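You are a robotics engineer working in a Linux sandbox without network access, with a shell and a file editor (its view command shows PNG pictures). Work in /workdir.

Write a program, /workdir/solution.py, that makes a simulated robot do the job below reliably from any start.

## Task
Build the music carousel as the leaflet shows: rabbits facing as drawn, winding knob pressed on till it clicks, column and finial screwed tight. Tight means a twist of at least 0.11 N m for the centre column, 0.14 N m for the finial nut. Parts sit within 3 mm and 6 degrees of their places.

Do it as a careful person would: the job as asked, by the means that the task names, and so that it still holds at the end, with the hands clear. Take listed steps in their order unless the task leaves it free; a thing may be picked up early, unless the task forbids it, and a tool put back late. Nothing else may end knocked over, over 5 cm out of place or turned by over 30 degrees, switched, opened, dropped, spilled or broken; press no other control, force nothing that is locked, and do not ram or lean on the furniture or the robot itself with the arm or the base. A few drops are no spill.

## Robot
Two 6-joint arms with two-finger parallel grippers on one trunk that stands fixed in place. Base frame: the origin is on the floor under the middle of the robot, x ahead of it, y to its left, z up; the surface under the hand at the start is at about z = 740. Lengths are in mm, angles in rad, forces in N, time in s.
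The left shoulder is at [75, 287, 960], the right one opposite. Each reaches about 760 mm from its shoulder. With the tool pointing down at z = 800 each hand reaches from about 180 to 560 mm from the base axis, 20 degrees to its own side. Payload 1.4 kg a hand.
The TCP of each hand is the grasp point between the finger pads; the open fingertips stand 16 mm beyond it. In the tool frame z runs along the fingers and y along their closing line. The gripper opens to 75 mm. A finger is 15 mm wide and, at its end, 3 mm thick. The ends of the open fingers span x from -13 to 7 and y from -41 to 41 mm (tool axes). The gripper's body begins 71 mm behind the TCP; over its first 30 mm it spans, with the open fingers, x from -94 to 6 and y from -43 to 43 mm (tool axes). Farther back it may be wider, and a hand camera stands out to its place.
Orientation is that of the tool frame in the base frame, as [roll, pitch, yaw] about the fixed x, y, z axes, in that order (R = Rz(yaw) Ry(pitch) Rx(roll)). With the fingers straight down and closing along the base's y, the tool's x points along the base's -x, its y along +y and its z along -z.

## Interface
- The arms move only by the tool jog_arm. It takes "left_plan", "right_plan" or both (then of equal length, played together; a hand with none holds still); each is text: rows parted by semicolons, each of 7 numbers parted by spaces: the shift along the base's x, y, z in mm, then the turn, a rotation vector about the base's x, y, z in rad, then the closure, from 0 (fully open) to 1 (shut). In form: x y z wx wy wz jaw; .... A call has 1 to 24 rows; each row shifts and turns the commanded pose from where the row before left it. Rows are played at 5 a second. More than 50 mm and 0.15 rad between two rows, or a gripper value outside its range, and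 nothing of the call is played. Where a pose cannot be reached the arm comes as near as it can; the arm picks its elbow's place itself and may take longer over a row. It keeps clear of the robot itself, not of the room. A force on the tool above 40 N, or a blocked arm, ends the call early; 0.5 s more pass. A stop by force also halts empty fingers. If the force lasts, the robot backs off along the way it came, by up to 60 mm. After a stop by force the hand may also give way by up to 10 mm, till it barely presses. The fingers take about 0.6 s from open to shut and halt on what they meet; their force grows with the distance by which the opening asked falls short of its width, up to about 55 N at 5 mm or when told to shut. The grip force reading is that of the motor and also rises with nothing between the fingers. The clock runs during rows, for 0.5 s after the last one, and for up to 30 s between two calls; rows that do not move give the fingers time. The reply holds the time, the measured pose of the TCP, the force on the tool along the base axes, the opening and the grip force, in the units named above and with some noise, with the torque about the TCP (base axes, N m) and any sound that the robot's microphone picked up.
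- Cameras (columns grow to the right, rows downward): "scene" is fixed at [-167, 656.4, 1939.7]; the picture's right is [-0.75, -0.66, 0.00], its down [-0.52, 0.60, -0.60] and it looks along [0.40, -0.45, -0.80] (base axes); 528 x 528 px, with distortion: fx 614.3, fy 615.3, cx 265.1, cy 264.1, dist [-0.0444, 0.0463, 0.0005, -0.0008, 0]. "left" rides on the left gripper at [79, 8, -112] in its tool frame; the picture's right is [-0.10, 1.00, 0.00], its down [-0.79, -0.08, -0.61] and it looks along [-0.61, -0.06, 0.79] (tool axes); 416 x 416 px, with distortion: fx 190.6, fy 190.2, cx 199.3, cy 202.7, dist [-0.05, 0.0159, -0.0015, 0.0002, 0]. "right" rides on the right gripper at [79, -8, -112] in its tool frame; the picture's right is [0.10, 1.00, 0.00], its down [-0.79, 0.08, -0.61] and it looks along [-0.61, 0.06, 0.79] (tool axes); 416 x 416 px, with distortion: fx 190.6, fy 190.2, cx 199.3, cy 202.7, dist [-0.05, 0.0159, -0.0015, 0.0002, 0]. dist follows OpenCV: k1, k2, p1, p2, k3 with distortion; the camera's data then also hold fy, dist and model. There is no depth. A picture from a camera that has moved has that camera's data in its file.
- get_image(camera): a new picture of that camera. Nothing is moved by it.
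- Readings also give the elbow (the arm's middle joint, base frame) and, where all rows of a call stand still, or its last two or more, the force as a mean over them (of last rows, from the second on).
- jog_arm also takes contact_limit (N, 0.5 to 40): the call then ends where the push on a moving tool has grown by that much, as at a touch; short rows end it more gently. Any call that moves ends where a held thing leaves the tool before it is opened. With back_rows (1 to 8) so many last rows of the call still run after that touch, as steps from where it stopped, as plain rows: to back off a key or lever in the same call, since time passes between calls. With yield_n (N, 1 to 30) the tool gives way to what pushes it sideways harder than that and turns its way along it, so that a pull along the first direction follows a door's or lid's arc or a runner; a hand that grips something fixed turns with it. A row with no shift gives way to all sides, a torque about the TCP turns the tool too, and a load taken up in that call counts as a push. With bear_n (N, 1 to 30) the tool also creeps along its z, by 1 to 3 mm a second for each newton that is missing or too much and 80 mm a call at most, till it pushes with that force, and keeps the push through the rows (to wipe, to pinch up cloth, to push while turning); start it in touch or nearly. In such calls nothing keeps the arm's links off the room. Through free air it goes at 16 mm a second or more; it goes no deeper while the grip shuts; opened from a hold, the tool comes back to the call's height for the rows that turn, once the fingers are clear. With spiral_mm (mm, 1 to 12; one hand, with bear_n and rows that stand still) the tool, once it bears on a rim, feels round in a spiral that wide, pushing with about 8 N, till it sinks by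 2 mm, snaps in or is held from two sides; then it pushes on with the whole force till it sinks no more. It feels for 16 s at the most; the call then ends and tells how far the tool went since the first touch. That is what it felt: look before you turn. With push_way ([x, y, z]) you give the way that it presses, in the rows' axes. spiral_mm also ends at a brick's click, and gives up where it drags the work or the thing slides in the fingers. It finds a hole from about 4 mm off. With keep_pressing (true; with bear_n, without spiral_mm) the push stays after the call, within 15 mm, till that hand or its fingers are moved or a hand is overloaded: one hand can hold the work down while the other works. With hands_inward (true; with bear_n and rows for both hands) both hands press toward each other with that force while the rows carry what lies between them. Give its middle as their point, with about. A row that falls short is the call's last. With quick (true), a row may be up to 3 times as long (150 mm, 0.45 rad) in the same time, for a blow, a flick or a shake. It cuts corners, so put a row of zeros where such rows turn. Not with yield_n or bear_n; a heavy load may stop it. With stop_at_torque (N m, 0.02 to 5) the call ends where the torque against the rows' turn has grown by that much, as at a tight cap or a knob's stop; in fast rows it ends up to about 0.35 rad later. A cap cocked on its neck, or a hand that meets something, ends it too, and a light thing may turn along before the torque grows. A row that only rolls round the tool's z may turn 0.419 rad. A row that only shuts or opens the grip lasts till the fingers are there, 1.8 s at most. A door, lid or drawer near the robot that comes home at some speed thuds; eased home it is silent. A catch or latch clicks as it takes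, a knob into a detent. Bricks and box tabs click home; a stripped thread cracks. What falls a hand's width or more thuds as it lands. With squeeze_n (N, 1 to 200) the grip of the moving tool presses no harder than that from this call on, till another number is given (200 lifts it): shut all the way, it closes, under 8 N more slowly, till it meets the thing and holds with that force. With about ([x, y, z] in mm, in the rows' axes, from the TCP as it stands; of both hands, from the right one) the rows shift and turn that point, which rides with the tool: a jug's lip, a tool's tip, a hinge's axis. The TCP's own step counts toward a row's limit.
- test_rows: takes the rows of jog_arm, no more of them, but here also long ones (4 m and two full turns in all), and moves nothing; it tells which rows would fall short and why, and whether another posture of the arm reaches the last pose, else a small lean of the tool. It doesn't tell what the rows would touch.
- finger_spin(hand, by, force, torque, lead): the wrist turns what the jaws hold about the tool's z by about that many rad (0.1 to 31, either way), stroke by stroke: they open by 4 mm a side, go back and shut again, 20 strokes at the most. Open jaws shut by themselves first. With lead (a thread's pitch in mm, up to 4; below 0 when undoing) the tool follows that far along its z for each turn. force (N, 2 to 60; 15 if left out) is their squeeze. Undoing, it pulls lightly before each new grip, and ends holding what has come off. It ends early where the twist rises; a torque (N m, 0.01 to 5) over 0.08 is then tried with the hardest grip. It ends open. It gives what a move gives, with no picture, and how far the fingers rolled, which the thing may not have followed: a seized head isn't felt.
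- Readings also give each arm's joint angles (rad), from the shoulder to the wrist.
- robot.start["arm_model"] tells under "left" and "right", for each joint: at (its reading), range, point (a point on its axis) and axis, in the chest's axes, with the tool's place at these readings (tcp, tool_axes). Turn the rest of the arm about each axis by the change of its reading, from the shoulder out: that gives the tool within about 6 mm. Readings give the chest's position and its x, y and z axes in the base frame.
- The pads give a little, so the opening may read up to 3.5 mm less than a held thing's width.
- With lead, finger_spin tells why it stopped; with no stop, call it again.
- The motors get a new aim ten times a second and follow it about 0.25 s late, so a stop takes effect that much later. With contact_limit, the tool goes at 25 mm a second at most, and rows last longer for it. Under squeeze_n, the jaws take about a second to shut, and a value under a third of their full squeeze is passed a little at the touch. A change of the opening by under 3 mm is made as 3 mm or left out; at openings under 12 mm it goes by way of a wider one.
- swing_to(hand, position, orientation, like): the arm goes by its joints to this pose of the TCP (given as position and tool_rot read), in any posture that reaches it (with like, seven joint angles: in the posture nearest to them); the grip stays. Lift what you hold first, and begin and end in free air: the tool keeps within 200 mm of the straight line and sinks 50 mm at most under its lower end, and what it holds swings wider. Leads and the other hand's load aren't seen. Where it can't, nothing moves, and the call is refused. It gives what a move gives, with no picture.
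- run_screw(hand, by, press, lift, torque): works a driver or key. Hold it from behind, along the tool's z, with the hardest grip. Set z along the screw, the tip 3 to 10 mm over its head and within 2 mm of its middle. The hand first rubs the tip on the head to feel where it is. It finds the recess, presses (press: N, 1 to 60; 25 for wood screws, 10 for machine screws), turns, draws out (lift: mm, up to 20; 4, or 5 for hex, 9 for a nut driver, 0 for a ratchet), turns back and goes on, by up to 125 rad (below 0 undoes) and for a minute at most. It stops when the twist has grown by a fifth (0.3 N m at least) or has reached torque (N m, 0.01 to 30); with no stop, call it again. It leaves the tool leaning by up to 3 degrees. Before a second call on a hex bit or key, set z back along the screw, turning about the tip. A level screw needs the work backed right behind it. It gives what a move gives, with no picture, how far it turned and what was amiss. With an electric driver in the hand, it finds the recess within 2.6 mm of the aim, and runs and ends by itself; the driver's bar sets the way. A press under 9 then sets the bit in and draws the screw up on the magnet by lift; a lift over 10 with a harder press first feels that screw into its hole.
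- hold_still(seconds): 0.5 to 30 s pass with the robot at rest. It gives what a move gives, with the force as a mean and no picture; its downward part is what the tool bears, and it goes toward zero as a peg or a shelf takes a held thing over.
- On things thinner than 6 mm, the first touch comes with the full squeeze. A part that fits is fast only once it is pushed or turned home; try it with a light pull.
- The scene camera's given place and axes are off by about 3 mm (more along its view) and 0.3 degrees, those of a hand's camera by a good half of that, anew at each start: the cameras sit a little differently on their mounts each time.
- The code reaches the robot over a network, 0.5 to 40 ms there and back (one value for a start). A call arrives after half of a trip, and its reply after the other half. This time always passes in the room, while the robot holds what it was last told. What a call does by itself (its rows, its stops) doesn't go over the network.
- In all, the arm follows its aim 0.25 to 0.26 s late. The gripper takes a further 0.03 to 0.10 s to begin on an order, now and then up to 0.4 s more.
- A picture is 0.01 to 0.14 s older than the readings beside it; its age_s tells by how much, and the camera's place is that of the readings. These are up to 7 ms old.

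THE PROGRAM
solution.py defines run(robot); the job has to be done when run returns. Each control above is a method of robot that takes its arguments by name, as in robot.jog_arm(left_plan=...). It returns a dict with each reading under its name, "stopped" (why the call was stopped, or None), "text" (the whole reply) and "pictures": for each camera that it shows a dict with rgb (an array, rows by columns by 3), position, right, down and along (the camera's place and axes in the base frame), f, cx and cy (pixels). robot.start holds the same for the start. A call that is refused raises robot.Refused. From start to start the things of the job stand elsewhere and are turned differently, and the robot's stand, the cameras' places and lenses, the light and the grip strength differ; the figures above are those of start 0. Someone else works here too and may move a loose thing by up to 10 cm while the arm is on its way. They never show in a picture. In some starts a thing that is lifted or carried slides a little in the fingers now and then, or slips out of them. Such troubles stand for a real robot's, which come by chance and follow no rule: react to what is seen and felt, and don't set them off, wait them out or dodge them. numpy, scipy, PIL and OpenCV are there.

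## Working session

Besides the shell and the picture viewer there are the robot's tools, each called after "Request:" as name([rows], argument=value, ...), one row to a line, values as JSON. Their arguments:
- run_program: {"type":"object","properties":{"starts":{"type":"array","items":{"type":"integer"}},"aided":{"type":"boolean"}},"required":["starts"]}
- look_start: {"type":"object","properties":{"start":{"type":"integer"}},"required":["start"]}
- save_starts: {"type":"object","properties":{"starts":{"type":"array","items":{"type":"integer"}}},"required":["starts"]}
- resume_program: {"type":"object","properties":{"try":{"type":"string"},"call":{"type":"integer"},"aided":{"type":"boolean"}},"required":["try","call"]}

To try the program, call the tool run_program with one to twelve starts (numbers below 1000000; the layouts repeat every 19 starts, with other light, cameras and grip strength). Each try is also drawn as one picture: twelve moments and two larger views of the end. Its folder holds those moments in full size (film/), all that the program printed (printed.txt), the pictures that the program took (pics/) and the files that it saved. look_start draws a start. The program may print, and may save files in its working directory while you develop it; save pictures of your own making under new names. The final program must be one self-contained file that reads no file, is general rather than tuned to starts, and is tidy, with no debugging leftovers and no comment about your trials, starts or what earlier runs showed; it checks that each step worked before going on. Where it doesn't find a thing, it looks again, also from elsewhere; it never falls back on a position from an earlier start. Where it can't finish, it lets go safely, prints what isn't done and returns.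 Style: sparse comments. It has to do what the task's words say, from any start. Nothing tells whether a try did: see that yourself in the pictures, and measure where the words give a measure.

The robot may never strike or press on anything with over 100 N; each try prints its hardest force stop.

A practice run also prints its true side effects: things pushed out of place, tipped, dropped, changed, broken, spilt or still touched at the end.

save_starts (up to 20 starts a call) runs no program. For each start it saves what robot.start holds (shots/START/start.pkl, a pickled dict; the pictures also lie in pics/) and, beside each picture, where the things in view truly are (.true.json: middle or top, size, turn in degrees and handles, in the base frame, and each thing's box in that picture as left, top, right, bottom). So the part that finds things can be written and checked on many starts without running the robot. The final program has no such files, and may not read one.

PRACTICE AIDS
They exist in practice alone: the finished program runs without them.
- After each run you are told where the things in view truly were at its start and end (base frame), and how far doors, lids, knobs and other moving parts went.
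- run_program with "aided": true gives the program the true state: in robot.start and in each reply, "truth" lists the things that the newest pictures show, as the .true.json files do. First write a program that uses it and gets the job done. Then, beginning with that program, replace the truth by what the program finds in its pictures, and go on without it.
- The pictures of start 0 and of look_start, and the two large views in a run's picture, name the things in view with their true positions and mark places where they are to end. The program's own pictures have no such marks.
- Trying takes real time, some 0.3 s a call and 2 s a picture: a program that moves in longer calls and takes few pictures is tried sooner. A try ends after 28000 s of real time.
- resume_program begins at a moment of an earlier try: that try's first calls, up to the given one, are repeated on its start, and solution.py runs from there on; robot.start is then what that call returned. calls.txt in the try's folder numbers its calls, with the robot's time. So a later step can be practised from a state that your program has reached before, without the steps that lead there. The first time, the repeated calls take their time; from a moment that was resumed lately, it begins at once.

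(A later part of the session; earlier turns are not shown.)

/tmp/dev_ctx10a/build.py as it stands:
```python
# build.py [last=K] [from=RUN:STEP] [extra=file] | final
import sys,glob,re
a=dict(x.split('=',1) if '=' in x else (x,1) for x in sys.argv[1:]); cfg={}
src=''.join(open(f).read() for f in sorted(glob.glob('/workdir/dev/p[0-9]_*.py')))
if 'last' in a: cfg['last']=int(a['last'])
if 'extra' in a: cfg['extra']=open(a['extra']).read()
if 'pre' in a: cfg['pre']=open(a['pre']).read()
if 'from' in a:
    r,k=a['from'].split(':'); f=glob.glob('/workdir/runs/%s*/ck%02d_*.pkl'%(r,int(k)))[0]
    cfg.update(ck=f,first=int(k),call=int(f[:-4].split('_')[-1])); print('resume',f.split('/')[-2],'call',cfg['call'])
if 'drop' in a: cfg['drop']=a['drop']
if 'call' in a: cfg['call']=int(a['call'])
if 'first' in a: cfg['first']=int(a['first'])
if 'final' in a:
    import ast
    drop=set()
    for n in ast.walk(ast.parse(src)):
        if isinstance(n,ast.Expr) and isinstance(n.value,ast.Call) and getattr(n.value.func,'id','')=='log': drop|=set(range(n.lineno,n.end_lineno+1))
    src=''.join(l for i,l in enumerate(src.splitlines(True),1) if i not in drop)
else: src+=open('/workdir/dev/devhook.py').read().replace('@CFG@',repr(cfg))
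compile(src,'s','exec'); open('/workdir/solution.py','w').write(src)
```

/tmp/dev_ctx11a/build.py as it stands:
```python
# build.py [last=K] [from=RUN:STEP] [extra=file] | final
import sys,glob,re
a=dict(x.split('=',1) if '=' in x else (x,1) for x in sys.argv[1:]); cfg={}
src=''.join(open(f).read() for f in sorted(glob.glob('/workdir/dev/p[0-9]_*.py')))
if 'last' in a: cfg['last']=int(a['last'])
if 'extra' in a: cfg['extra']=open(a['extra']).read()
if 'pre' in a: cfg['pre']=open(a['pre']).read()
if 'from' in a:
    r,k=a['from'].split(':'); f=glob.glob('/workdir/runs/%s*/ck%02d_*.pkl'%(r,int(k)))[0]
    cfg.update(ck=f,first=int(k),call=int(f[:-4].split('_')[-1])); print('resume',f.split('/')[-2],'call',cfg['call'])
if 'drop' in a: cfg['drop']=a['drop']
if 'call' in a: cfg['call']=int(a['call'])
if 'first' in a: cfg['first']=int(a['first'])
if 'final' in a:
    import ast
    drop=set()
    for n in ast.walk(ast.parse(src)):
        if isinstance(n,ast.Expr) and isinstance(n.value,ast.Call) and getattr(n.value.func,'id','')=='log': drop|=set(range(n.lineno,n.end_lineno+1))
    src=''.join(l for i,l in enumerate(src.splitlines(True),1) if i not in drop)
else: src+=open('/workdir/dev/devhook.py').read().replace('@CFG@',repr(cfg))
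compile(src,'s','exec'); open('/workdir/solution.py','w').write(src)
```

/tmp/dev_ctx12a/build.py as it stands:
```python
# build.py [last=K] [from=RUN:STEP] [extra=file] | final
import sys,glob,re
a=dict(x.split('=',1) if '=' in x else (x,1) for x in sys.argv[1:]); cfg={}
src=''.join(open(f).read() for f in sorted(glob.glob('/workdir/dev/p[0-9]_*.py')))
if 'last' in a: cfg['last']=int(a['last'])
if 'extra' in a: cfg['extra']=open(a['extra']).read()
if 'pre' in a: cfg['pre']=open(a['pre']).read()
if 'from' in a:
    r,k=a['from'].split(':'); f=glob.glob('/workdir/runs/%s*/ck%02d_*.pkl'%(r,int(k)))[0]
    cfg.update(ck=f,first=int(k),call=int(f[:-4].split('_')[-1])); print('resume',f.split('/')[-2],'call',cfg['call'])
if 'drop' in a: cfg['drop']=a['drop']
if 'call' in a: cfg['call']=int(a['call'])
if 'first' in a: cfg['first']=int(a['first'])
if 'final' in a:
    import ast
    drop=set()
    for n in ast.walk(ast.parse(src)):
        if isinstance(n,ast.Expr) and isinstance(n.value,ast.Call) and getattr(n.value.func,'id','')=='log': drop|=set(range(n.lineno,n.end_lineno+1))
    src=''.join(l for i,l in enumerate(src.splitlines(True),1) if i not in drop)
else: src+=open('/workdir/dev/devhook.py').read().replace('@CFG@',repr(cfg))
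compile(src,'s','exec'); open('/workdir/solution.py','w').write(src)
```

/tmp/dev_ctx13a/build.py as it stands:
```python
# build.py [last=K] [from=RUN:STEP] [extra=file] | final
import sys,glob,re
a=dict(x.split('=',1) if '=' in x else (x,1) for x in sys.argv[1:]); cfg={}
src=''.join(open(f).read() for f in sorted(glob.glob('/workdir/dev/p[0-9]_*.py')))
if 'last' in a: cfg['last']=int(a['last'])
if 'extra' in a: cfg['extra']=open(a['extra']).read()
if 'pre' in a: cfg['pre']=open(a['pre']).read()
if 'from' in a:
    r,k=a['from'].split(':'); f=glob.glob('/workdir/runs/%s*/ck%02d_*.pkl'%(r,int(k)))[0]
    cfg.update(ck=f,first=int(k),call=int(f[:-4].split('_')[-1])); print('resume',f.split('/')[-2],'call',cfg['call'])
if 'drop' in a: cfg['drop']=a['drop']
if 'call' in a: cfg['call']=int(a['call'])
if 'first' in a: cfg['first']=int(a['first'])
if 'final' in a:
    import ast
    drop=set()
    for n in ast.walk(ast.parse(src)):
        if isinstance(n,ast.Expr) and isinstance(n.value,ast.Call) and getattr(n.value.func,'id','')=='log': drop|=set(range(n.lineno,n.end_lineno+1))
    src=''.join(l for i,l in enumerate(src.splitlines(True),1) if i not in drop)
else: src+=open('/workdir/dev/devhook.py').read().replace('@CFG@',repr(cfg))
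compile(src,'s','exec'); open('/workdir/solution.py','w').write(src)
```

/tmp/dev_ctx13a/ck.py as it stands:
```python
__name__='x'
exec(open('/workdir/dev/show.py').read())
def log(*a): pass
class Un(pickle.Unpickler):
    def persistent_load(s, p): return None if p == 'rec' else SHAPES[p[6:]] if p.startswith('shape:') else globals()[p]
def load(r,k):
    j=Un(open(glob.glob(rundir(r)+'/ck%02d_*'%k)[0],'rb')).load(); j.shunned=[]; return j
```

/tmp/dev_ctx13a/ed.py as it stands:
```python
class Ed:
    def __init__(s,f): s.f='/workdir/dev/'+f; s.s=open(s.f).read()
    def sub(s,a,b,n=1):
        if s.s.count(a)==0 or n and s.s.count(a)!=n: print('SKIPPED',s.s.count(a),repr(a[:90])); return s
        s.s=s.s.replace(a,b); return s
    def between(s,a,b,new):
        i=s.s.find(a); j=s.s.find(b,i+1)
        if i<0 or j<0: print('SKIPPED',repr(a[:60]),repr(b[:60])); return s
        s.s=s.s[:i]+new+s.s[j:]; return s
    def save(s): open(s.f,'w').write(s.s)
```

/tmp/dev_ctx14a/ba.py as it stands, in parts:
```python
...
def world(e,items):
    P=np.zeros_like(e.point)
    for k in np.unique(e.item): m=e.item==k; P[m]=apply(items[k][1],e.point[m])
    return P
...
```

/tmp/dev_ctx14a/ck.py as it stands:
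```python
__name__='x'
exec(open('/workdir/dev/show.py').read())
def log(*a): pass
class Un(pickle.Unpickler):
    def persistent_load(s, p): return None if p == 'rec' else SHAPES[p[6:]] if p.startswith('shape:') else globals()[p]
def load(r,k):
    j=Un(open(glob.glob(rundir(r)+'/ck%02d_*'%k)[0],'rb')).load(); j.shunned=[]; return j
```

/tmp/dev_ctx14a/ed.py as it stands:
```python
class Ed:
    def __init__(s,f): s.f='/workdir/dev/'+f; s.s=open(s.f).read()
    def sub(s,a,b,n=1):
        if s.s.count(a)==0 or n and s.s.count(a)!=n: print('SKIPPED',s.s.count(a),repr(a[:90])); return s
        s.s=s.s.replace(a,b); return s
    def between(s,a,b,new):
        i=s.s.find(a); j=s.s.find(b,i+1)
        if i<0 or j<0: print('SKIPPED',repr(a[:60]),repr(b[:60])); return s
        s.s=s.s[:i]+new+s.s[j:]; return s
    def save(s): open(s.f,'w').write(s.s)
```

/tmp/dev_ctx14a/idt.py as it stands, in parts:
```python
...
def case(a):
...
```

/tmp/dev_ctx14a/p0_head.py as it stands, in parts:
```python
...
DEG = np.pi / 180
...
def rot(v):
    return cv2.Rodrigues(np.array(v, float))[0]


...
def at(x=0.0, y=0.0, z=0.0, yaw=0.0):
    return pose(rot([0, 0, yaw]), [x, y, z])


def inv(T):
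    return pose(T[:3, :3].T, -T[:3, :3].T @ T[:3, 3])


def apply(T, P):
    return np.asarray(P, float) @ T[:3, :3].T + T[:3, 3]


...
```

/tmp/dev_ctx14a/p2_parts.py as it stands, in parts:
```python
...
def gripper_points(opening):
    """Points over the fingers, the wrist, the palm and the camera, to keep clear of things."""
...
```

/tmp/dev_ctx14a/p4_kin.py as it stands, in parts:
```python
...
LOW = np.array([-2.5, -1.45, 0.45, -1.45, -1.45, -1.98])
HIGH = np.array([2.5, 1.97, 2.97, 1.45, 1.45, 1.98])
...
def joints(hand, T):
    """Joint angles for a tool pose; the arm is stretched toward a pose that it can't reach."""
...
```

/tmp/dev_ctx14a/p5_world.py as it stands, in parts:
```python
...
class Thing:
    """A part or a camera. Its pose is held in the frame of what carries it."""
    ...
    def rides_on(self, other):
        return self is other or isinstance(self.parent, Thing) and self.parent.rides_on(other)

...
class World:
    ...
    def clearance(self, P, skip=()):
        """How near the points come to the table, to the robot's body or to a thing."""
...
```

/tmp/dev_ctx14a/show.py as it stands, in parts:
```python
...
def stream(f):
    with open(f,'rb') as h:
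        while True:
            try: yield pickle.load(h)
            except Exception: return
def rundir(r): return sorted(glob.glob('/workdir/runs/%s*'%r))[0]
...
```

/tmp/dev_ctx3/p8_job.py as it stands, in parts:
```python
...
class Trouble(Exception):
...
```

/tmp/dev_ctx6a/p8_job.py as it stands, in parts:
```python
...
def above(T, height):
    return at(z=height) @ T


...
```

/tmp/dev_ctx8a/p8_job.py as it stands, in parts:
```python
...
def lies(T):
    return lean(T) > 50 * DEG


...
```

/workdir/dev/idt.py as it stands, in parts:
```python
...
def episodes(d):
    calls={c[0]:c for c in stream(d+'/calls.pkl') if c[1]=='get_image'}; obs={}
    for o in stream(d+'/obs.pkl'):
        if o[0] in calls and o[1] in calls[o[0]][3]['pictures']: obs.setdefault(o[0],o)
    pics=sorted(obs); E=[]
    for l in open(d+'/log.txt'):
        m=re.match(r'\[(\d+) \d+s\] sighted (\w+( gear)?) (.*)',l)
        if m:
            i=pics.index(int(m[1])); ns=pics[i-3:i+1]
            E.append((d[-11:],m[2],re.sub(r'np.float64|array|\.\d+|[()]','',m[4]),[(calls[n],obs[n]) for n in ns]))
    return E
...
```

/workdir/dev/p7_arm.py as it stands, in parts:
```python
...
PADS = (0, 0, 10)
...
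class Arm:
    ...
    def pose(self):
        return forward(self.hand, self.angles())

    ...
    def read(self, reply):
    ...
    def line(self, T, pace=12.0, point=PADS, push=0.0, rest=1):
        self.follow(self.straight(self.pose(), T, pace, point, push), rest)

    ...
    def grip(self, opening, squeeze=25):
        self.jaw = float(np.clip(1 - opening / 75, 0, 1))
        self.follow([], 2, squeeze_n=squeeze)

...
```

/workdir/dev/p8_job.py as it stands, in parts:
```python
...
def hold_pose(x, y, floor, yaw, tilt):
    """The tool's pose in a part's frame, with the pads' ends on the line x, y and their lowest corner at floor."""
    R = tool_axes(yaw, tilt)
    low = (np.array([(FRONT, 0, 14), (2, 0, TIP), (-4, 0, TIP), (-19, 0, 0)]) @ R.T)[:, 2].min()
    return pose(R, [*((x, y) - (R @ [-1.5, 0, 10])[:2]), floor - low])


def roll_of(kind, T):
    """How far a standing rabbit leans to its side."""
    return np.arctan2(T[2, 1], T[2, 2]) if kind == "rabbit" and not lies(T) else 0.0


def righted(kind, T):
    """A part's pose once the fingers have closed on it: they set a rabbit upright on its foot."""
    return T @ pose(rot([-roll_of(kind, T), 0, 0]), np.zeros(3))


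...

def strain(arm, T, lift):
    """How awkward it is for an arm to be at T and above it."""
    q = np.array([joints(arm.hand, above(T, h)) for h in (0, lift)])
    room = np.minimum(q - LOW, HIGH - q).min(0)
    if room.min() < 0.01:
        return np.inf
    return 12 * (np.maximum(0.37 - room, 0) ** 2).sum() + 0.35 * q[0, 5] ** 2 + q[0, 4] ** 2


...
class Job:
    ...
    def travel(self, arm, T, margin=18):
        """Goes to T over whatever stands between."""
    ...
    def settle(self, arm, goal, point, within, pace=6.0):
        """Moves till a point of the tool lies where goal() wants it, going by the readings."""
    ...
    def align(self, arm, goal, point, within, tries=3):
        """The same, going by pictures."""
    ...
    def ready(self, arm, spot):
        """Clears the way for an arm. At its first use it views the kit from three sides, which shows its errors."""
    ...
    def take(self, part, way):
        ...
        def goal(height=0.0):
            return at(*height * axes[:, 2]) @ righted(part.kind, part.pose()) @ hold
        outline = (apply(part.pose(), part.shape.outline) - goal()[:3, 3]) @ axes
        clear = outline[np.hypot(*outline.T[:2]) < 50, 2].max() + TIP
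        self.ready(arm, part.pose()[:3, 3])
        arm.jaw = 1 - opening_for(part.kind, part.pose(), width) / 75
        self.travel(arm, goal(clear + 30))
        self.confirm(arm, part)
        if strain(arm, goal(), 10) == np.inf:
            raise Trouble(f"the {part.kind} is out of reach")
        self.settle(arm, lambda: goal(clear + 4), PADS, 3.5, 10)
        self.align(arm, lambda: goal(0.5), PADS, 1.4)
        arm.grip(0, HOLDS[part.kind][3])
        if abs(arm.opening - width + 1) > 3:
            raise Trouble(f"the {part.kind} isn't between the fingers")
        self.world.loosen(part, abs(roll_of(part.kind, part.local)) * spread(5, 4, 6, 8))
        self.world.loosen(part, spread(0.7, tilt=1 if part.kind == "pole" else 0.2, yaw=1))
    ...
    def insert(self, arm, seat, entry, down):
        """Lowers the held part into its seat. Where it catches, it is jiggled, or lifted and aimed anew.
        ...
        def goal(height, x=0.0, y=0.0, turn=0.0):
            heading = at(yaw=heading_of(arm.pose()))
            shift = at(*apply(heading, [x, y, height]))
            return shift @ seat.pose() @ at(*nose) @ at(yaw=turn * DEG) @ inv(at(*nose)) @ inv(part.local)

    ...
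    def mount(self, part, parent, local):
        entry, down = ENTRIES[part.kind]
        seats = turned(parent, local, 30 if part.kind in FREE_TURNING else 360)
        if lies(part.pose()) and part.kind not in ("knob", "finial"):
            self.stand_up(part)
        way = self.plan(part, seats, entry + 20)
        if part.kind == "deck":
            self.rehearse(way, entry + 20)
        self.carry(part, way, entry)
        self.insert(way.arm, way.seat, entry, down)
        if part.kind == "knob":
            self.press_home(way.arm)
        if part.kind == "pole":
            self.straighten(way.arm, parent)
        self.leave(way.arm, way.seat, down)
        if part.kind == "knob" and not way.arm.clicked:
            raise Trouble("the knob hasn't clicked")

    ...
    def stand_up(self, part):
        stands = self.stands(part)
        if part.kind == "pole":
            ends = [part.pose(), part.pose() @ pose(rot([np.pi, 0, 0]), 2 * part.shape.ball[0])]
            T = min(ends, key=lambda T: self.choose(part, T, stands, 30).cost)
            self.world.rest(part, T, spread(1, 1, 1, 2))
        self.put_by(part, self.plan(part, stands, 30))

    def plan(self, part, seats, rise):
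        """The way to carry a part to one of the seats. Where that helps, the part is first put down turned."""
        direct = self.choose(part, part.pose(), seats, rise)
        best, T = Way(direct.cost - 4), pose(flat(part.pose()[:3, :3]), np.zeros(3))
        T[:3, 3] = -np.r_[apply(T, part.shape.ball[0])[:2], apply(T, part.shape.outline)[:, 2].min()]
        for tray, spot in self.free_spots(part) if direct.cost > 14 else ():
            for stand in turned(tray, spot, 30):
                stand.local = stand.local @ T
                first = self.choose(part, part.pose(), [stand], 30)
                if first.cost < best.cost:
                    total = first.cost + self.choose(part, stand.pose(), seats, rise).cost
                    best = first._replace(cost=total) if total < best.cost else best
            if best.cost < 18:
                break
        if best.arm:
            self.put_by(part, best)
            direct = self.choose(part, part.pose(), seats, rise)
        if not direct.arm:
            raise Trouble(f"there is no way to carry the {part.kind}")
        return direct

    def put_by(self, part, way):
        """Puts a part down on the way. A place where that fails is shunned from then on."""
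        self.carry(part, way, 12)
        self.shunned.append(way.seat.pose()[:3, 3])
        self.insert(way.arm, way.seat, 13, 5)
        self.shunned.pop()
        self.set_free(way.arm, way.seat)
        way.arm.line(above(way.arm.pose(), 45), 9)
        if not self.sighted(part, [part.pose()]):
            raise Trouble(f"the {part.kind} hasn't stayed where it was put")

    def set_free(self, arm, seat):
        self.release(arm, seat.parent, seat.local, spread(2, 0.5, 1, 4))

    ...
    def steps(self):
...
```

Request:
save_starts(starts=[176])

```text
shots/176: start.pkl, pics/000_scene.true.json, pics/000_right.true.json, pics/000_left.true.json
```

```bash
cd /workdir && python - <<'EOF'
import sys; sys.path.insert(0,'dev')
from ed import Ed
e=Ed('p8_job.py')
e.sub('''def strain(arm, T, lift):
    """How awkward it is for an arm to be at T and above it."""
    q = np.array([joints(arm.hand, above(T, h)) for h in (0, lift)])
    room = np.minimum(q - LOW, HIGH - q).min(0)
''','''def leeway(q):
    return np.minimum(q - LOW, HIGH - q)


def strain(arm, T, lift):
    """How awkward it is for an arm to be at T and above it."""
    q = np.array([joints(arm.hand, above(T, h)) for h in (0, lift)])
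    room = leeway(q).min(0)
''')
e.sub("if strain(arm, goal(), 10) == np.inf:","if leeway(joints(arm.hand, goal())).min() < -0.03:")
e.sub('''            self.stand_up(part)
        way = self.plan''','''            self.stand_up(part)
        if abs(roll_of(part.kind, part.pose())) > 10 * DEG:
            self.set_upright(part)
        way = self.plan''')
e.sub('''    def plan(self, part, seats, rise):
''','''    def set_upright(self, part):
        """Rights a leaning rabbit between the fingers, and lets it settle."""
        way = self.plan(part, [Thing("seat", None, righted(part.kind, part.pose()))], 20)
        self.take(part, way)
        self.let_stand(part, way)

    def shove(self, part):
        """Pushes a lying part toward the open with the shut fingertips. A rabbit that rests on its edge topples."""
        T, ways = part.pose(), []
        P, heading = apply(T, part.shape.outline), np.arctan2(T[1, 2], T[0, 2])
        top = P[P[:, 2] > P[:, 2].max() - 2].mean(0)
        for turn in np.arange(4) * np.pi / 2:
            d = rot([0, 0, heading + turn])[:, 0]
            worth = min(self.world.clearance(P + 20 * d + [0, 0, 10], [part]), 8) + 5 * abs(np.sin(turn))
            for behind, yaw, tilt, arm in product((18, 12, 7), range(0, 360, 30), (-20, 0, 20), self.arms):
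                start = hold_pose(*(top - behind * d)[:2], top[2] - 5, yaw * DEG, tilt * DEG)
                ways.append((strain(arm, start, 40) - worth - behind / 6, arm, start, at(*(behind + 20) * d) @ start))
        for cost, arm, start, end in sorted(ways, key=lambda way: way[0]):
            if cost < 20 and all(self.world.clearance(apply(U, gripper_points(0)), [part]) > 1 for U in (start, end)):
                log("shove", cost, arm.hand, top, start[:3, 3], end[:3, 3])
                self.ready(arm, top)
                arm.grip(0)
                self.travel(arm, above(start, 35))
                self.align(arm, lambda: above(part.pose() @ inv(T) @ start, 12), PADS, 1.5)
                arm.touching = True
                for U in (start, end, above(end, 50)):
                    arm.line(part.pose() @ inv(T) @ U, 4)
                return

    def plan(self, part, seats, rise):
''')
e.sub('''        if not direct.arm:
            raise Trouble(f"there is no way''','''        if not direct.arm:
            if lies(part.pose()):
                self.shove(part)
            raise Trouble(f"there is no way''')
e.sub('''        self.shunned.pop()
        self.set_free(way.arm, way.seat)
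''','''        self.shunned.pop()
        self.let_stand(part, way)

    def let_stand(self, part, way):
        self.set_free(way.arm, way.seat)
''')
e.save()
EOF
cat > dev/nw.py <<'EOF'
# nw.py RUN:step:call : shove planned from a recorded state
exec(open('/workdir/dev/ck.py').read())
class Stop(Exception): pass
def log(*a):
    if a[0]=='shove': print(*a); raise Stop
for a in sys.argv[1:]:
    r,k,n=a.split(':'); j=load(r,int(k)); st=[o for o in stream(rundir(r)+'/obs.pkl') if o[0]>int(n)][0][4]
    step,part,parent,local=list(j.steps())[int(k)]; part.parent=None
    for t,(kd,T,_,_) in sorted(zip(j.world.things,st['things']),key=lambda x:sum(x[0].rides_on(o) for o in j.world.things)):
        t.local=T if t.parent is None else inv(t.parent.pose())@T
    t0=time.time(); print(a,part.kind,part.pose()[:3,3],part.pose()[:3,2],'case',j.case.pose()[:3,3])
    try: j.shove(part); print('none')
    except Stop: pass
    print('  %.0f s'%(time.time()-t0))
EOF
ls runs/043_start193/ck1* runs/043_start194/ck0[5-7]* runs/043_start194/ck5* runs/043_start193/ck6* runs/043_start202/ck1[01]* | tr '\n' ' '; python dev/nw.py 043_start193:13:629 043_start194:5:232 041_start192:12:571
```

```text
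runs/043_start193/ck10_455.pkl runs/043_start193/ck11_504.pkl runs/043_start193/ck12_532.pkl runs/043_start193/ck13_564.pkl runs/043_start193/ck14_894.pkl runs/043_start193/ck15_942.pkl runs/043_start193/ck16_970.pkl runs/043_start193/ck17_997.pkl runs/043_start193/ck18_1022.pkl runs/043_start193/ck19_1082.pkl runs/043_start193/ck63_893.pkl runs/043_start194/ck05_185.pkl runs/043_start194/ck06_298.pkl runs/043_start194/ck07_443.pkl runs/043_start194/ck55_297.pkl runs/043_start202/ck10_372.pkl runs/043_start202/ck11_398.pkl 043_start193:13:629 rabbit [ 536.46 -286.09  771.57] [-0.    0.79 -0.62] case [335.49 -16.13 740.55]
shove -15.999099847228429 right [ 536.87 -278.2   780.34] [ 550.04 -278.17  791.06] [ 512.04 -278.22  791.06]
  0 s
043_start194:5:232 tree [429.11  27.05 751.15] [0.19 0.98 0.01] case [348.    -1.38 739.81]
shove -13.124694485739193 right [434.22  53.23 761.64] [428.35  52.82 773.04] [454.86  47.7  773.04]
  1 s
041_start192:12:571 rabbit [ 444.74 -328.78  750.34] [ 0.31 -0.95  0.01] case [356.35  -3.36 740.41]
shove -10.82464520568481 right [ 451.99 -349.82  755.63] [ 435.87 -353.61  767.03] [ 472.03 -341.94  767.03]
  0 s
```

```bash
cd /workdir && python dev/build.py from=043_start194:55 first=5 last=5
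```

```text
resume 043_start194 call 297
```

Request:
resume_program(try="043_start194", call=297)

```text
start 194: the program ran to its end; ended at 1040 s after 112 calls; force stops 0; side effects: none; picture: runs/045_start194/film.png
truly, at the start (base frame, mm): music box case middle [552.0, 11.0, 785.0], turned -93.0 degrees; clockwork movement middle [384.0, 208.0, 773.0], turned -97.0 degrees; small gear middle [397.0, 282.0, 752.0], turned -97.0 degrees; large gear middle [412.0, 365.0, 752.0], turned -97.0 degrees; carousel deck middle [567.0, 352.0, 756.0], turned -97.0 degrees; carousel turntable middle [587.0, -229.0, 754.0], turned -88.0 degrees; little tree middle [508.0, 198.0, 769.0], turned -97.0 degrees; little tree middle [578.0, 189.0, 769.0], turned -97.0 degrees; wooden rabbit middle [466.0, -204.0, 768.0], turned -88.0 degrees; brass pole middle [401.0, -207.0, 779.0], turned -88.0 degrees; wooden rabbit middle [468.0, -269.0, 768.0], turned -88.0 degrees; brass pole middle [403.0, -262.0, 779.0], turned -88.0 degrees; wooden rabbit middle [471.0, -334.0, 768.0], turned -88.0 degrees; brass pole middle [405.0, -317.0, 779.0], turned -88.0 degrees; wooden rabbit middle [474.0, -399.0, 768.0], turned -88.0 degrees; brass pole middle [408.0, -372.0, 779.0], turned -88.0 degrees
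truly, at the end (base frame, mm): music box case middle [346.0, 2.0, 785.0], turned -86.0 degrees; clockwork movement middle [314.0, 58.0, 777.0], turned -86.0 degrees; carousel deck middle [346.0, 1.0, 789.0], turned -86.0 degrees; carousel turntable middle [587.0, -229.0, 754.0], turned -88.0 degrees; little tree middle [359.0, 77.0, 814.0], turned 150.0 degrees; little tree middle [578.0, 189.0, 769.0], turned -97.0 degrees; wooden rabbit middle [466.0, -204.0, 768.0], turned -88.0 degrees; brass pole middle [401.0, -207.0, 779.0], turned -88.0 degrees; wooden rabbit middle [468.0, -269.0, 768.0], turned -88.0 degrees; brass pole middle [403.0, -262.0, 779.0], turned -88.0 degrees; wooden rabbit middle [471.0, -334.0, 768.0], turned -88.0 degrees; brass pole middle [405.0, -317.0, 779.0], turned -88.0 degrees; wooden rabbit middle [474.0, -399.0, 768.0], turned -88.0 degrees; brass pole middle [408.0, -372.0, 779.0], turned -88.0 degrees; striped canopy middle [593.0, -374.0, 762.0], turned -88.0 degrees; winding knob middle [417.0, 445.0, 754.0], turned -97.0 degrees
```

```bash
cd /workdir && d=$(ls -dt runs/* | head -1); echo $d; grep -E "shove|sighted|TROUBLE|\] way|placed|end real|Error" $d/log.txt | sed -E 's/array//g; s/np.float64//g; s/(\.[0-9])[0-9]+/\1/g; s/ +/ /g; s/ [0-9]+s\]/]/' | cut -c1-130; python dev/build.py from=041_start190:60 first=10 last=10
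```

```text
runs/045_start194
[297] shove -13.1 right [434.9 52.5 762.3] [429.0 51.8 773.7] [455.7 47.6 773.7]
[314] TROUBLE there is no way to carry the tree 
[327] sighted tree (([450.4, 51.4, 750.4]), (86.1))
[327] way tree 7.1 left [-30.9 -0.3 1.1 1.3 0.9 0.6 -1.8] [54.2 -0.3 0.6 2.3 -0.7 -0.1 -0.1]
[356] sighted tree (([512.6, 196.8, 769.6]), (3.7))
[356] way tree 0.4 left [ 3.3 -0.2 1.1 1. 1. 0. -0.1] [ 7. -0.6 0.6 1.7 0.7 -0. -0.2]
[409] placed tree [ 0.0 0.0 -0.4 -0.3 -0.1 -0. ] 0.5 24.6 0.8
[409] end real 364
resume 041_start190 call 466
```

```bash
cd /workdir && python dev/build.py from=041_start190:60 first=10 last=10
```

```text
resume 041_start190 call 466
```

Request:
resume_program(try="041_start190", call=466)

```text
start 190: the program ran to its end; ended at 1398 s after 133 calls; force stops 0; side effects: none; picture: runs/046_start190/film.png
truly, at the start (base frame, mm): music box case middle [549.0, 12.0, 785.0], turned -64.0 degrees; clockwork movement middle [373.0, 220.0, 773.0], turned -82.0 degrees; small gear middle [368.0, 295.0, 752.0], turned -82.0 degrees; large gear middle [361.0, 380.0, 752.0], turned -82.0 degrees; carousel deck middle [514.0, 406.0, 756.0], turned -82.0 degrees; carousel turntable middle [595.0, -226.0, 754.0], turned -91.0 degrees; little tree middle [496.0, 242.0, 769.0], turned -82.0 degrees; little tree middle [565.0, 251.0, 769.0], turned -82.0 degrees; wooden rabbit middle [476.0, -194.0, 768.0], turned -91.0 degrees; brass pole middle [411.0, -193.0, 779.0], turned -91.0 degrees; wooden rabbit middle [475.0, -259.0, 768.0], turned -91.0 degrees; brass pole middle [410.0, -248.0, 779.0], turned -91.0 degrees; wooden rabbit middle [474.0, -324.0, 768.0], turned -91.0 degrees; brass pole middle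 [409.0, -303.0, 779.0], turned -91.0 degrees; wooden rabbit middle [473.0, -389.0, 768.0], turned -91.0 degrees; brass pole middle [409.0, -358.0, 779.0], turned -91.0 degrees
truly, at the end (base frame, mm): music box case middle [358.0, -2.0, 785.0], turned -60.0 degrees; clockwork movement middle [305.0, 35.0, 776.0], turned -60.0 degrees; small gear middle [329.0, 14.0, 773.0], turned -60.0 degrees; large gear middle [368.0, -19.0, 773.0], turned -60.0 degrees; carousel deck middle [357.0, -1.0, 789.0], turned -60.0 degrees; carousel turntable middle [368.0, -19.0, 809.0], turned -54.0 degrees; little tree middle [336.0, 72.0, 813.0], turned -124.0 degrees; little tree middle [379.0, 71.0, 813.0], turned -122.0 degrees; wooden rabbit middle [339.0, -40.0, 829.0], turned -55.0 degrees; brass pole middle [413.0, -194.0, 779.0], turned -91.0 degrees; wooden rabbit middle [477.0, -260.0, 768.0], turned -91.0 degrees; brass pole middle [412.0, -249.0, 779.0], turned -91.0 degrees; wooden rabbit middle [476.0, -325.0, 768.0], turned -91.0 degrees; brass pole middle [411.0, -304.0, 779.0], turned -91.0 degrees; wooden rabbit middle [474.0, -390.0, 768.0], turned -91.0 degrees; brass pole middle [410.0, -359.0, 779.0], turned -91.0 degrees
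```

```bash
cd /workdir && d=$(ls -dt runs/* | head -1); echo $d; grep -E "shove|sighted|TROUBLE|\] way|grip|\] down|placed|end real|Error" $d/log.txt | sed -E 's/array//g; s/np.float64//g; s/(\.[0-9])[0-9]+/\1/g; s/ +/ /g; s/ [0-9]+s\]/]/' | cut -c1-110 | head -30; cp /tmp/final_c.py solution.py
```

```text
runs/046_start190
[478] TROUBLE the rabbit isn't between the fingers 
[491] sighted rabbit (([ 453.2 , -197.6, 753.3]), (99.9))
[491] way rabbit 14.4 right [24.8 0.3 0.6 2. 0.1 -0. -0.4] [15.2 0.1 1.1 1.1 0.8 0.1 0.4]
[499] grip 22.8 24.2 [ 1.4 0.4 -0.4 -0.3 0.4 -1.9] 0.6
[515] down [-1.4 0.1 0.1] 0.7 (([ -0.0, 0.0, -89.8]), 0.6)
[524] sighted rabbit (([ 553.2, -252.4, 749.9]), (90.6))
[524] way rabbit 11.7 right [34. 0.1 0.8 1.6 0.2 0.3 0.4] [-56.6 0.1 0.7 2.3 0. -1. 1.7]
[537] grip 23.0 24.2 [ 2.3 0.2 0.0 -0.3 0.2 -1. ] 0.6
[553] down [0.7 0.1 1.8] 0.6 (([-0.0, 0.0, 0.2]), 0.9)
[564] sighted rabbit (([346.8 , -99.7, 812.2]), (5.1))
[564] way rabbit 2.6 right [-8.9 0.5 0.7 1.5 1.1 -0.1 0.4] [-13.9 1. 0.6 1.6 0.9 0.3 -1.1]
[573] grip 9.2 10 [ 1.2 0.0 1.2 0.0 0.9 -0.8 ] 0.6
[589] down [ 1.2 -1.0 6.7 ] 0.7 (([1.9, 1. , 3.1]), 0.5)
[595] down [-0.6 1.0 1.4] 0.7 (([2.3, 0.5, 5.7]), 0.5)
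[599] placed rabbit [-0.1 0.8 1.2 -0.3 0.2 -1.1] 0.7 84.1 0.4
[599] end real 505
```

```bash
cd /workdir && python dev/build.py from=043_start193:63 first=13 last=13
```

```text
resume 043_start193 call 893
```

Request:
resume_program(try="043_start193", call=893)

```text
start 193: the program ran to its end; ended at 2728 s after 264 calls; force stops 0; side effects: none; picture: runs/047_start193/film.png
truly, at the start (base frame, mm): music box case middle [525.0, 40.0, 785.0], turned -94.0 degrees; clockwork movement middle [381.0, 210.0, 773.0], turned -83.0 degrees; small gear middle [377.0, 285.0, 752.0], turned -83.0 degrees; large gear middle [372.0, 370.0, 752.0], turned -83.0 degrees; carousel deck middle [525.0, 393.0, 756.0], turned -83.0 degrees; carousel turntable middle [590.0, -230.0, 754.0], turned -90.0 degrees; little tree middle [574.0, 238.0, 769.0], turned -83.0 degrees; wooden rabbit middle [470.0, -200.0, 768.0], turned -90.0 degrees; brass pole middle [405.0, -200.0, 779.0], turned -90.0 degrees; wooden rabbit middle [470.0, -265.0, 768.0], turned -90.0 degrees; brass pole middle [405.0, -255.0, 779.0], turned -90.0 degrees; wooden rabbit middle [470.0, -330.0, 768.0], turned -90.0 degrees; brass pole middle [405.0, -310.0, 779.0], turned -90.0 degrees; wooden rabbit middle [470.0, -395.0, 768.0], turned -90.0 degrees; brass pole middle [405.0, -365.0, 779.0], turned -90.0 degrees; striped canopy middle [590.0, -375.0, 762.0], turned -90.0 degrees
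truly, at the end (base frame, mm): music box case middle [337.0, -11.0, 785.0], turned -89.0 degrees; carousel deck middle [336.0, -11.0, 789.0], turned -89.0 degrees; carousel turntable middle [338.0, -31.0, 809.0], turned -85.0 degrees; little tree middle [353.0, 63.0, 813.0], turned -119.0 degrees; little tree middle [390.0, 42.0, 813.0], turned -119.0 degrees; wooden rabbit middle [302.0, -34.0, 829.0], turned -85.0 degrees; brass pole middle [405.0, -200.0, 779.0], turned -90.0 degrees; wooden rabbit middle [340.0, -67.0, 829.0], turned 5.0 degrees; brass pole middle [405.0, -255.0, 779.0], turned -90.0 degrees; wooden rabbit middle [373.0, -29.0, 829.0], turned 95.0 degrees; brass pole middle [405.0, -310.0, 779.0], turned -90.0 degrees; wooden rabbit middle [335.0, 4.0, 829.0], turned -175.0 degrees; brass pole middle [405.0, -365.0, 779.0], turned -90.0 degrees; striped canopy middle [590.0, -375.0, 762.0], turned -90.0 degrees; winding knob middle [307.0, 46.0, 801.0], turned -145.0 degrees; centre column middle [337.0, -31.0, 867.0], turned -15.0 degrees
```

```bash
cd /workdir && d=$(ls -dt runs/* | head -1); echo $d; grep -E "shove|sighted|TROUBLE|placed|end real|Error" $d/log.txt | sed -E 's/array//g; s/np.float64//g; s/(\.[0-9])[0-9]+/\1/g; s/ +/ /g; s/ [0-9]+s\]/]/' | cut -c1-110 | head -30; cp /tmp/final_c.py solution.py
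```

```text
runs/047_start193
[929] sighted rabbit (([ 536.4 , -284.9, 757.7]), (128.8))
[929] shove -16.0 right [ 538.7 -275.3 780.3] [ 551.8 -277.3 791.0] [ 514.0 -273.1 791.0]
[937] TROUBLE there is no way to carry the rabbit 
[948] sighted rabbit (([ 517.9, -283.0, 749.7]), (88.2))
[1034] TROUBLE the rabbit doesn't go in 
[1057] sighted rabbit (([ 520.2, -289.2, 749.8]), (88.2))
[1092] sighted rabbit (([ 537.6, -276.8, 749.6]), (89.4))
[1125] sighted rabbit (([ 395.0, -100.5, 811.4]), (2.8))
[1157] placed rabbit [ 0.3 -0.0 1.4 0.3 0.2 0.6] 0.6 59.3 0.5
[1157] end real 936
```

```bash
cd /workdir && python dev/build.py final && wc solution.py && python -m py_compile solution.py && grep -n "log(" solution.py | head; awk 'length>120' solution.py | wc -l; python -m pyflakes solution.py 2>&1 | head; cp solution.py /tmp/final_d.py; diff /tmp/final_c.py solution.py | head -400
```

```text
  2035  12880 100061 solution.py
750:    c = np.log(np.asarray(rgb, np.float32) + 6)
0
python3.13: No module named pyflakes
827,828c827,828
<         on_table = (self.hits[:, 0] > 205) & ((self.hits[:, 0] < 660) | (who >= 0))
<         plain = np.array([t.kind not in ("canopy", "finger", "palm") for t in things] + [True])[who]
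---
>         on_table = (self.hits[:, 0] > 199) & ((self.hits[:, 0] < 660) | (who >= 0))
>         plain = np.array([t.kind not in (part.kind, "canopy", "pole", "finger", "palm") for t in things] + [True])[who]
831c831
<         self.glare = rgb[:, :2].min(1) > 240
---
>         self.glare, self.white = rgb[:, :2].min(1) > 240, rgb.min(1) > 225
851c851
<         shown = (who == 0) & (far < self.far[i]) & ~self.glare[i]
---
>         shown = (who == 0) & (far < self.far[i]) & (~self.glare[i] | self.white[i] & (colour[:, 2] > 125))
896c896
<         for ray, floor, _ in sorted(self.patches(), key=lambda patch: -patch[2])[:3]:
---
>         for ray, floor, _ in sorted(self.patches(), key=lambda patch: -patch[2])[:5]:
994a995,998
> class Lost(Trouble):
>     pass
> 
> 
1205,1206c1209,1220
< def opening_for(T, width):
<     return min(width + (9 if lies(T) else 14), 75)
---
> def roll_of(kind, T):
>     """How far a standing rabbit leans to its side."""
>     return np.arctan2(T[2, 1], T[2, 2]) if kind == "rabbit" and not lies(T) else 0.0
> 
> 
> def righted(kind, T):
>     """A part's pose once the fingers have closed on it: they set a rabbit upright on its foot."""
>     return T @ pose(rot([-roll_of(kind, T), 0, 0]), np.zeros(3))
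> 
> 
> def opening_for(kind, T, width):
>     return min(width + (9 if lies(T) else 14) + 80 * abs(np.sin(roll_of(kind, T))), 75)
1255a1270,1273
> def leeway(q):
>     return np.minimum(q - LOW, HIGH - q)
> 
> 
1259c1277
<     room = np.minimum(q - LOW, HIGH - q).min(0)
---
>     room = leeway(q).min(0)
1440c1458
<         def crowding(T, hold, opening):
---
>         def crowding(T, hold, opening, least):
1443c1461
<             return 3 * max(4 - room, 0) + 0.05 * max(12 - room, 0) if room > 0.5 else np.inf
---
>             return 3 * max(4 - room, 0) + 0.05 * max(12 - room, 0) + 40 * (room < 0.5) if room > least else np.inf
1450,1451c1468,1469
<         best = Way()
<         firsts = [Way(cost + strain(arm, start @ hold, 25 if lies(start) else 60), arm, hold, width)
---
>         best, stance = Way(), righted(part.kind, start)
>         firsts = [Way(cost + strain(arm, stance @ hold, 25 if lies(start) else 60), arm, hold, width)
1458c1476
<             tight = crowding(start, hold, opening_for(start, width)) if ways else 0
---
>             tight = crowding(stance, hold, opening_for(part.kind, start, width), -1.5) if ways else 0
1461c1479
<                     end = crowding(way.seat.pose(), hold, max(opening_after(part.kind, width) - 4, width + 6))
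---
>                     end = crowding(way.seat.pose(), hold, max(opening_after(part.kind, width) - 4, width + 6), 0.5)
1479a1498
>         axes = np.eye(3) if lies(part.pose()) else righted(part.kind, part.pose())[:3, :3]
1482,1483c1501,1502
<             return above(part.pose() @ hold, height)
<         outline = apply(part.pose(), part.shape.outline) - goal()[:3, 3]
---
>             return at(*height * axes[:, 2]) @ righted(part.kind, part.pose()) @ hold
>         outline = (apply(part.pose(), part.shape.outline) - goal()[:3, 3]) @ axes
1486c1505
<         arm.jaw = 1 - opening_for(part.pose(), width) / 75
---
>         arm.jaw = 1 - opening_for(part.kind, part.pose(), width) / 75
1489c1508
<         if strain(arm, goal(), 10) == np.inf:
---
>         if leeway(joints(arm.hand, goal())).min() < -0.03:
1495a1515
>         self.world.loosen(part, abs(roll_of(part.kind, part.local)) * spread(5, 4, 6, 8))
1496a1517
>         part.local = righted(part.kind, part.local)
1677a1699,1700
>         if abs(roll_of(part.kind, part.pose())) > 10 * DEG:
>             self.set_upright(part)
1787a1811,1838
>     def set_upright(self, part):
>         """Rights a leaning rabbit between the fingers, and lets it settle."""
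>         way = self.plan(part, [Thing("seat", None, righted(part.kind, part.pose()))], 20)
>         self.take(part, way)
>         self.let_stand(part, way)
> 
>     def shove(self, part):
>         """Pushes a lying part toward the open with the shut fingertips. A rabbit that rests on its edge topples."""
>         T, ways = part.pose(), []
>         P, heading = apply(T, part.shape.outline), np.arctan2(T[1, 2], T[0, 2])
>         top = P[P[:, 2] > P[:, 2].max() - 2].mean(0)
>         for turn in np.arange(4) * np.pi / 2:
>             d = rot([0, 0, heading + turn])[:, 0]
>             worth = min(self.world.clearance(P + 20 * d + [0, 0, 10], [part]), 8) + 5 * abs(np.sin(turn))
>             for behind, yaw, tilt, arm in product((18, 12, 7), range(0, 360, 30), (-20, 0, 20), self.arms):
>                 start = hold_pose(*(top - behind * d)[:2], top[2] - 5, yaw * DEG, tilt * DEG)
>                 ways.append((strain(arm, start, 40) - worth - behind / 6, arm, start, at(*(behind + 20) * d) @ start))
>         for cost, arm, start, end in sorted(ways, key=lambda way: way[0]):
>             if cost < 20 and all(self.world.clearance(apply(U, gripper_points(0)), [part]) > 1 for U in (start, end)):
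>                 self.ready(arm, top)
>                 arm.grip(0)
>                 self.travel(arm, above(start, 35))
>                 self.align(arm, lambda: above(part.pose() @ inv(T) @ start, 12), PADS, 1.5)
>                 arm.touching = True
>                 for U in (start, end, above(end, 50)):
>                     arm.line(part.pose() @ inv(T) @ U, 4)
>                 return
> 
1805a1857,1858
>             if lies(part.pose()):
>                 self.shove(part)
1814a1868,1870
>         self.let_stand(part, way)
> 
>     def let_stand(self, part, way):
1887c1943
<         raise Trouble(f"the {part.kind} can't be found")
---
>         raise Lost(f"the {part.kind} can't be found")
1916a1973
>         searches = 0
1922,1923c1979,1981
<             except Exception:
<                 if tries == 7:
---
>             except Exception as trouble:
>                 searches += isinstance(trouble, Lost)
>                 if tries == 7 or searches == 3:
```

```bash
cd /workdir && cat > /tmp/unused.py <<'E'
import ast,re,sys
src=open('solution.py').read()
t=ast.parse(src)
names=[]
for n in ast.walk(t):
    if isinstance(n,(ast.FunctionDef,ast.ClassDef)): names.append(n.name)
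for n in t.body:
    if isinstance(n,ast.Assign):
        for x in n.targets:
            for y in ast.walk(x):
                if isinstance(y,ast.Name): names.append(y.id)
    if isinstance(n,(ast.Import,ast.ImportFrom)):
        for a in n.names: names.append((a.asname or a.name).split('.')[0])
for n in sorted(set(names)):
    if len(re.findall(r'\b'+re.escape(n)+r'\b',src))<2: print('unused',n)
# unused locals
for f in ast.walk(t):
    if isinstance(f,ast.FunctionDef):
        st={x.id for x in ast.walk(f) if isinstance(x,ast.Name) and isinstance(x.ctx,ast.Store)}
        ld={x.id for x in ast.walk(f) if isinstance(x,ast.Name) and isinstance(x.ctx,ast.Load)}
        u=st-ld-{'_'}
        if u: print(f.name,u)
E
python /tmp/unused.py; grep -n "open(\|print(\|truth\|pickle\|#" solution.py | head -60
```

```text
14:PLATFORM = (155.0, 905.0)  # the front and the top of the robot's own body
18:# ---------------------------------------------------------------- poses
94:# ---------------------------------------------------------------- shapes
221:# ---------------------------------------------------------------- the kit and the gripper
233:# What lies where on each tray.
301:# A finger's sections in the tool frame: z, x of the back edge, y of the inner and of the outer face.
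337:# ---------------------------------------------------------------- pictures
470:# ---------------------------------------------------------------- arm geometry
543:# ---------------------------------------------------------------- where things are
736:# ---------------------------------------------------------------- finding things
741:# How a part may come to lean or lie when it has fallen.
979:# ---------------------------------------------------------------- arms
982:# The true joint angles differ from the readings by a fixed part, a wandering part, flex under weight, backlash,
983:# and parts that grow with the first three joints' angles and near full stretch.
1168:# ---------------------------------------------------------------- the job
1170:# How a part is held: its width there, where the fingers close, how low their tips go, and how hard they press.
1178:# How a part that lies on its side is held, best first: its width there, and how far along it.
1185:# How far above its seat a part first meets it, and above which height it isn't down.
1191:# Where a part is aimed, try after try: ahead, to the left and turned.
1307:    # -------- moving about
1370:    # -------- seeing
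1454:    # -------- taking hold
1518:        arm.imprint = Imprint(arm.look(), arm.camera.pose(), self.world.things + arm.gripper, part)
1567:    # -------- fitting a part
1773:    # -------- putting things right
1991:                    print(f"While the hands were being freed: {trouble}.")
2017:        yield self.mount, canopy, deck, at(*SPINDLE, 92, 3 * DEG)  # the finial drags it back as it comes tight
2032:        print("The carousel is built.")
2034:        print(f"Stopped: {trouble}. Not done: {', '.join(part.kind for _, part, *_ in steps) or 'parking'}.")
```

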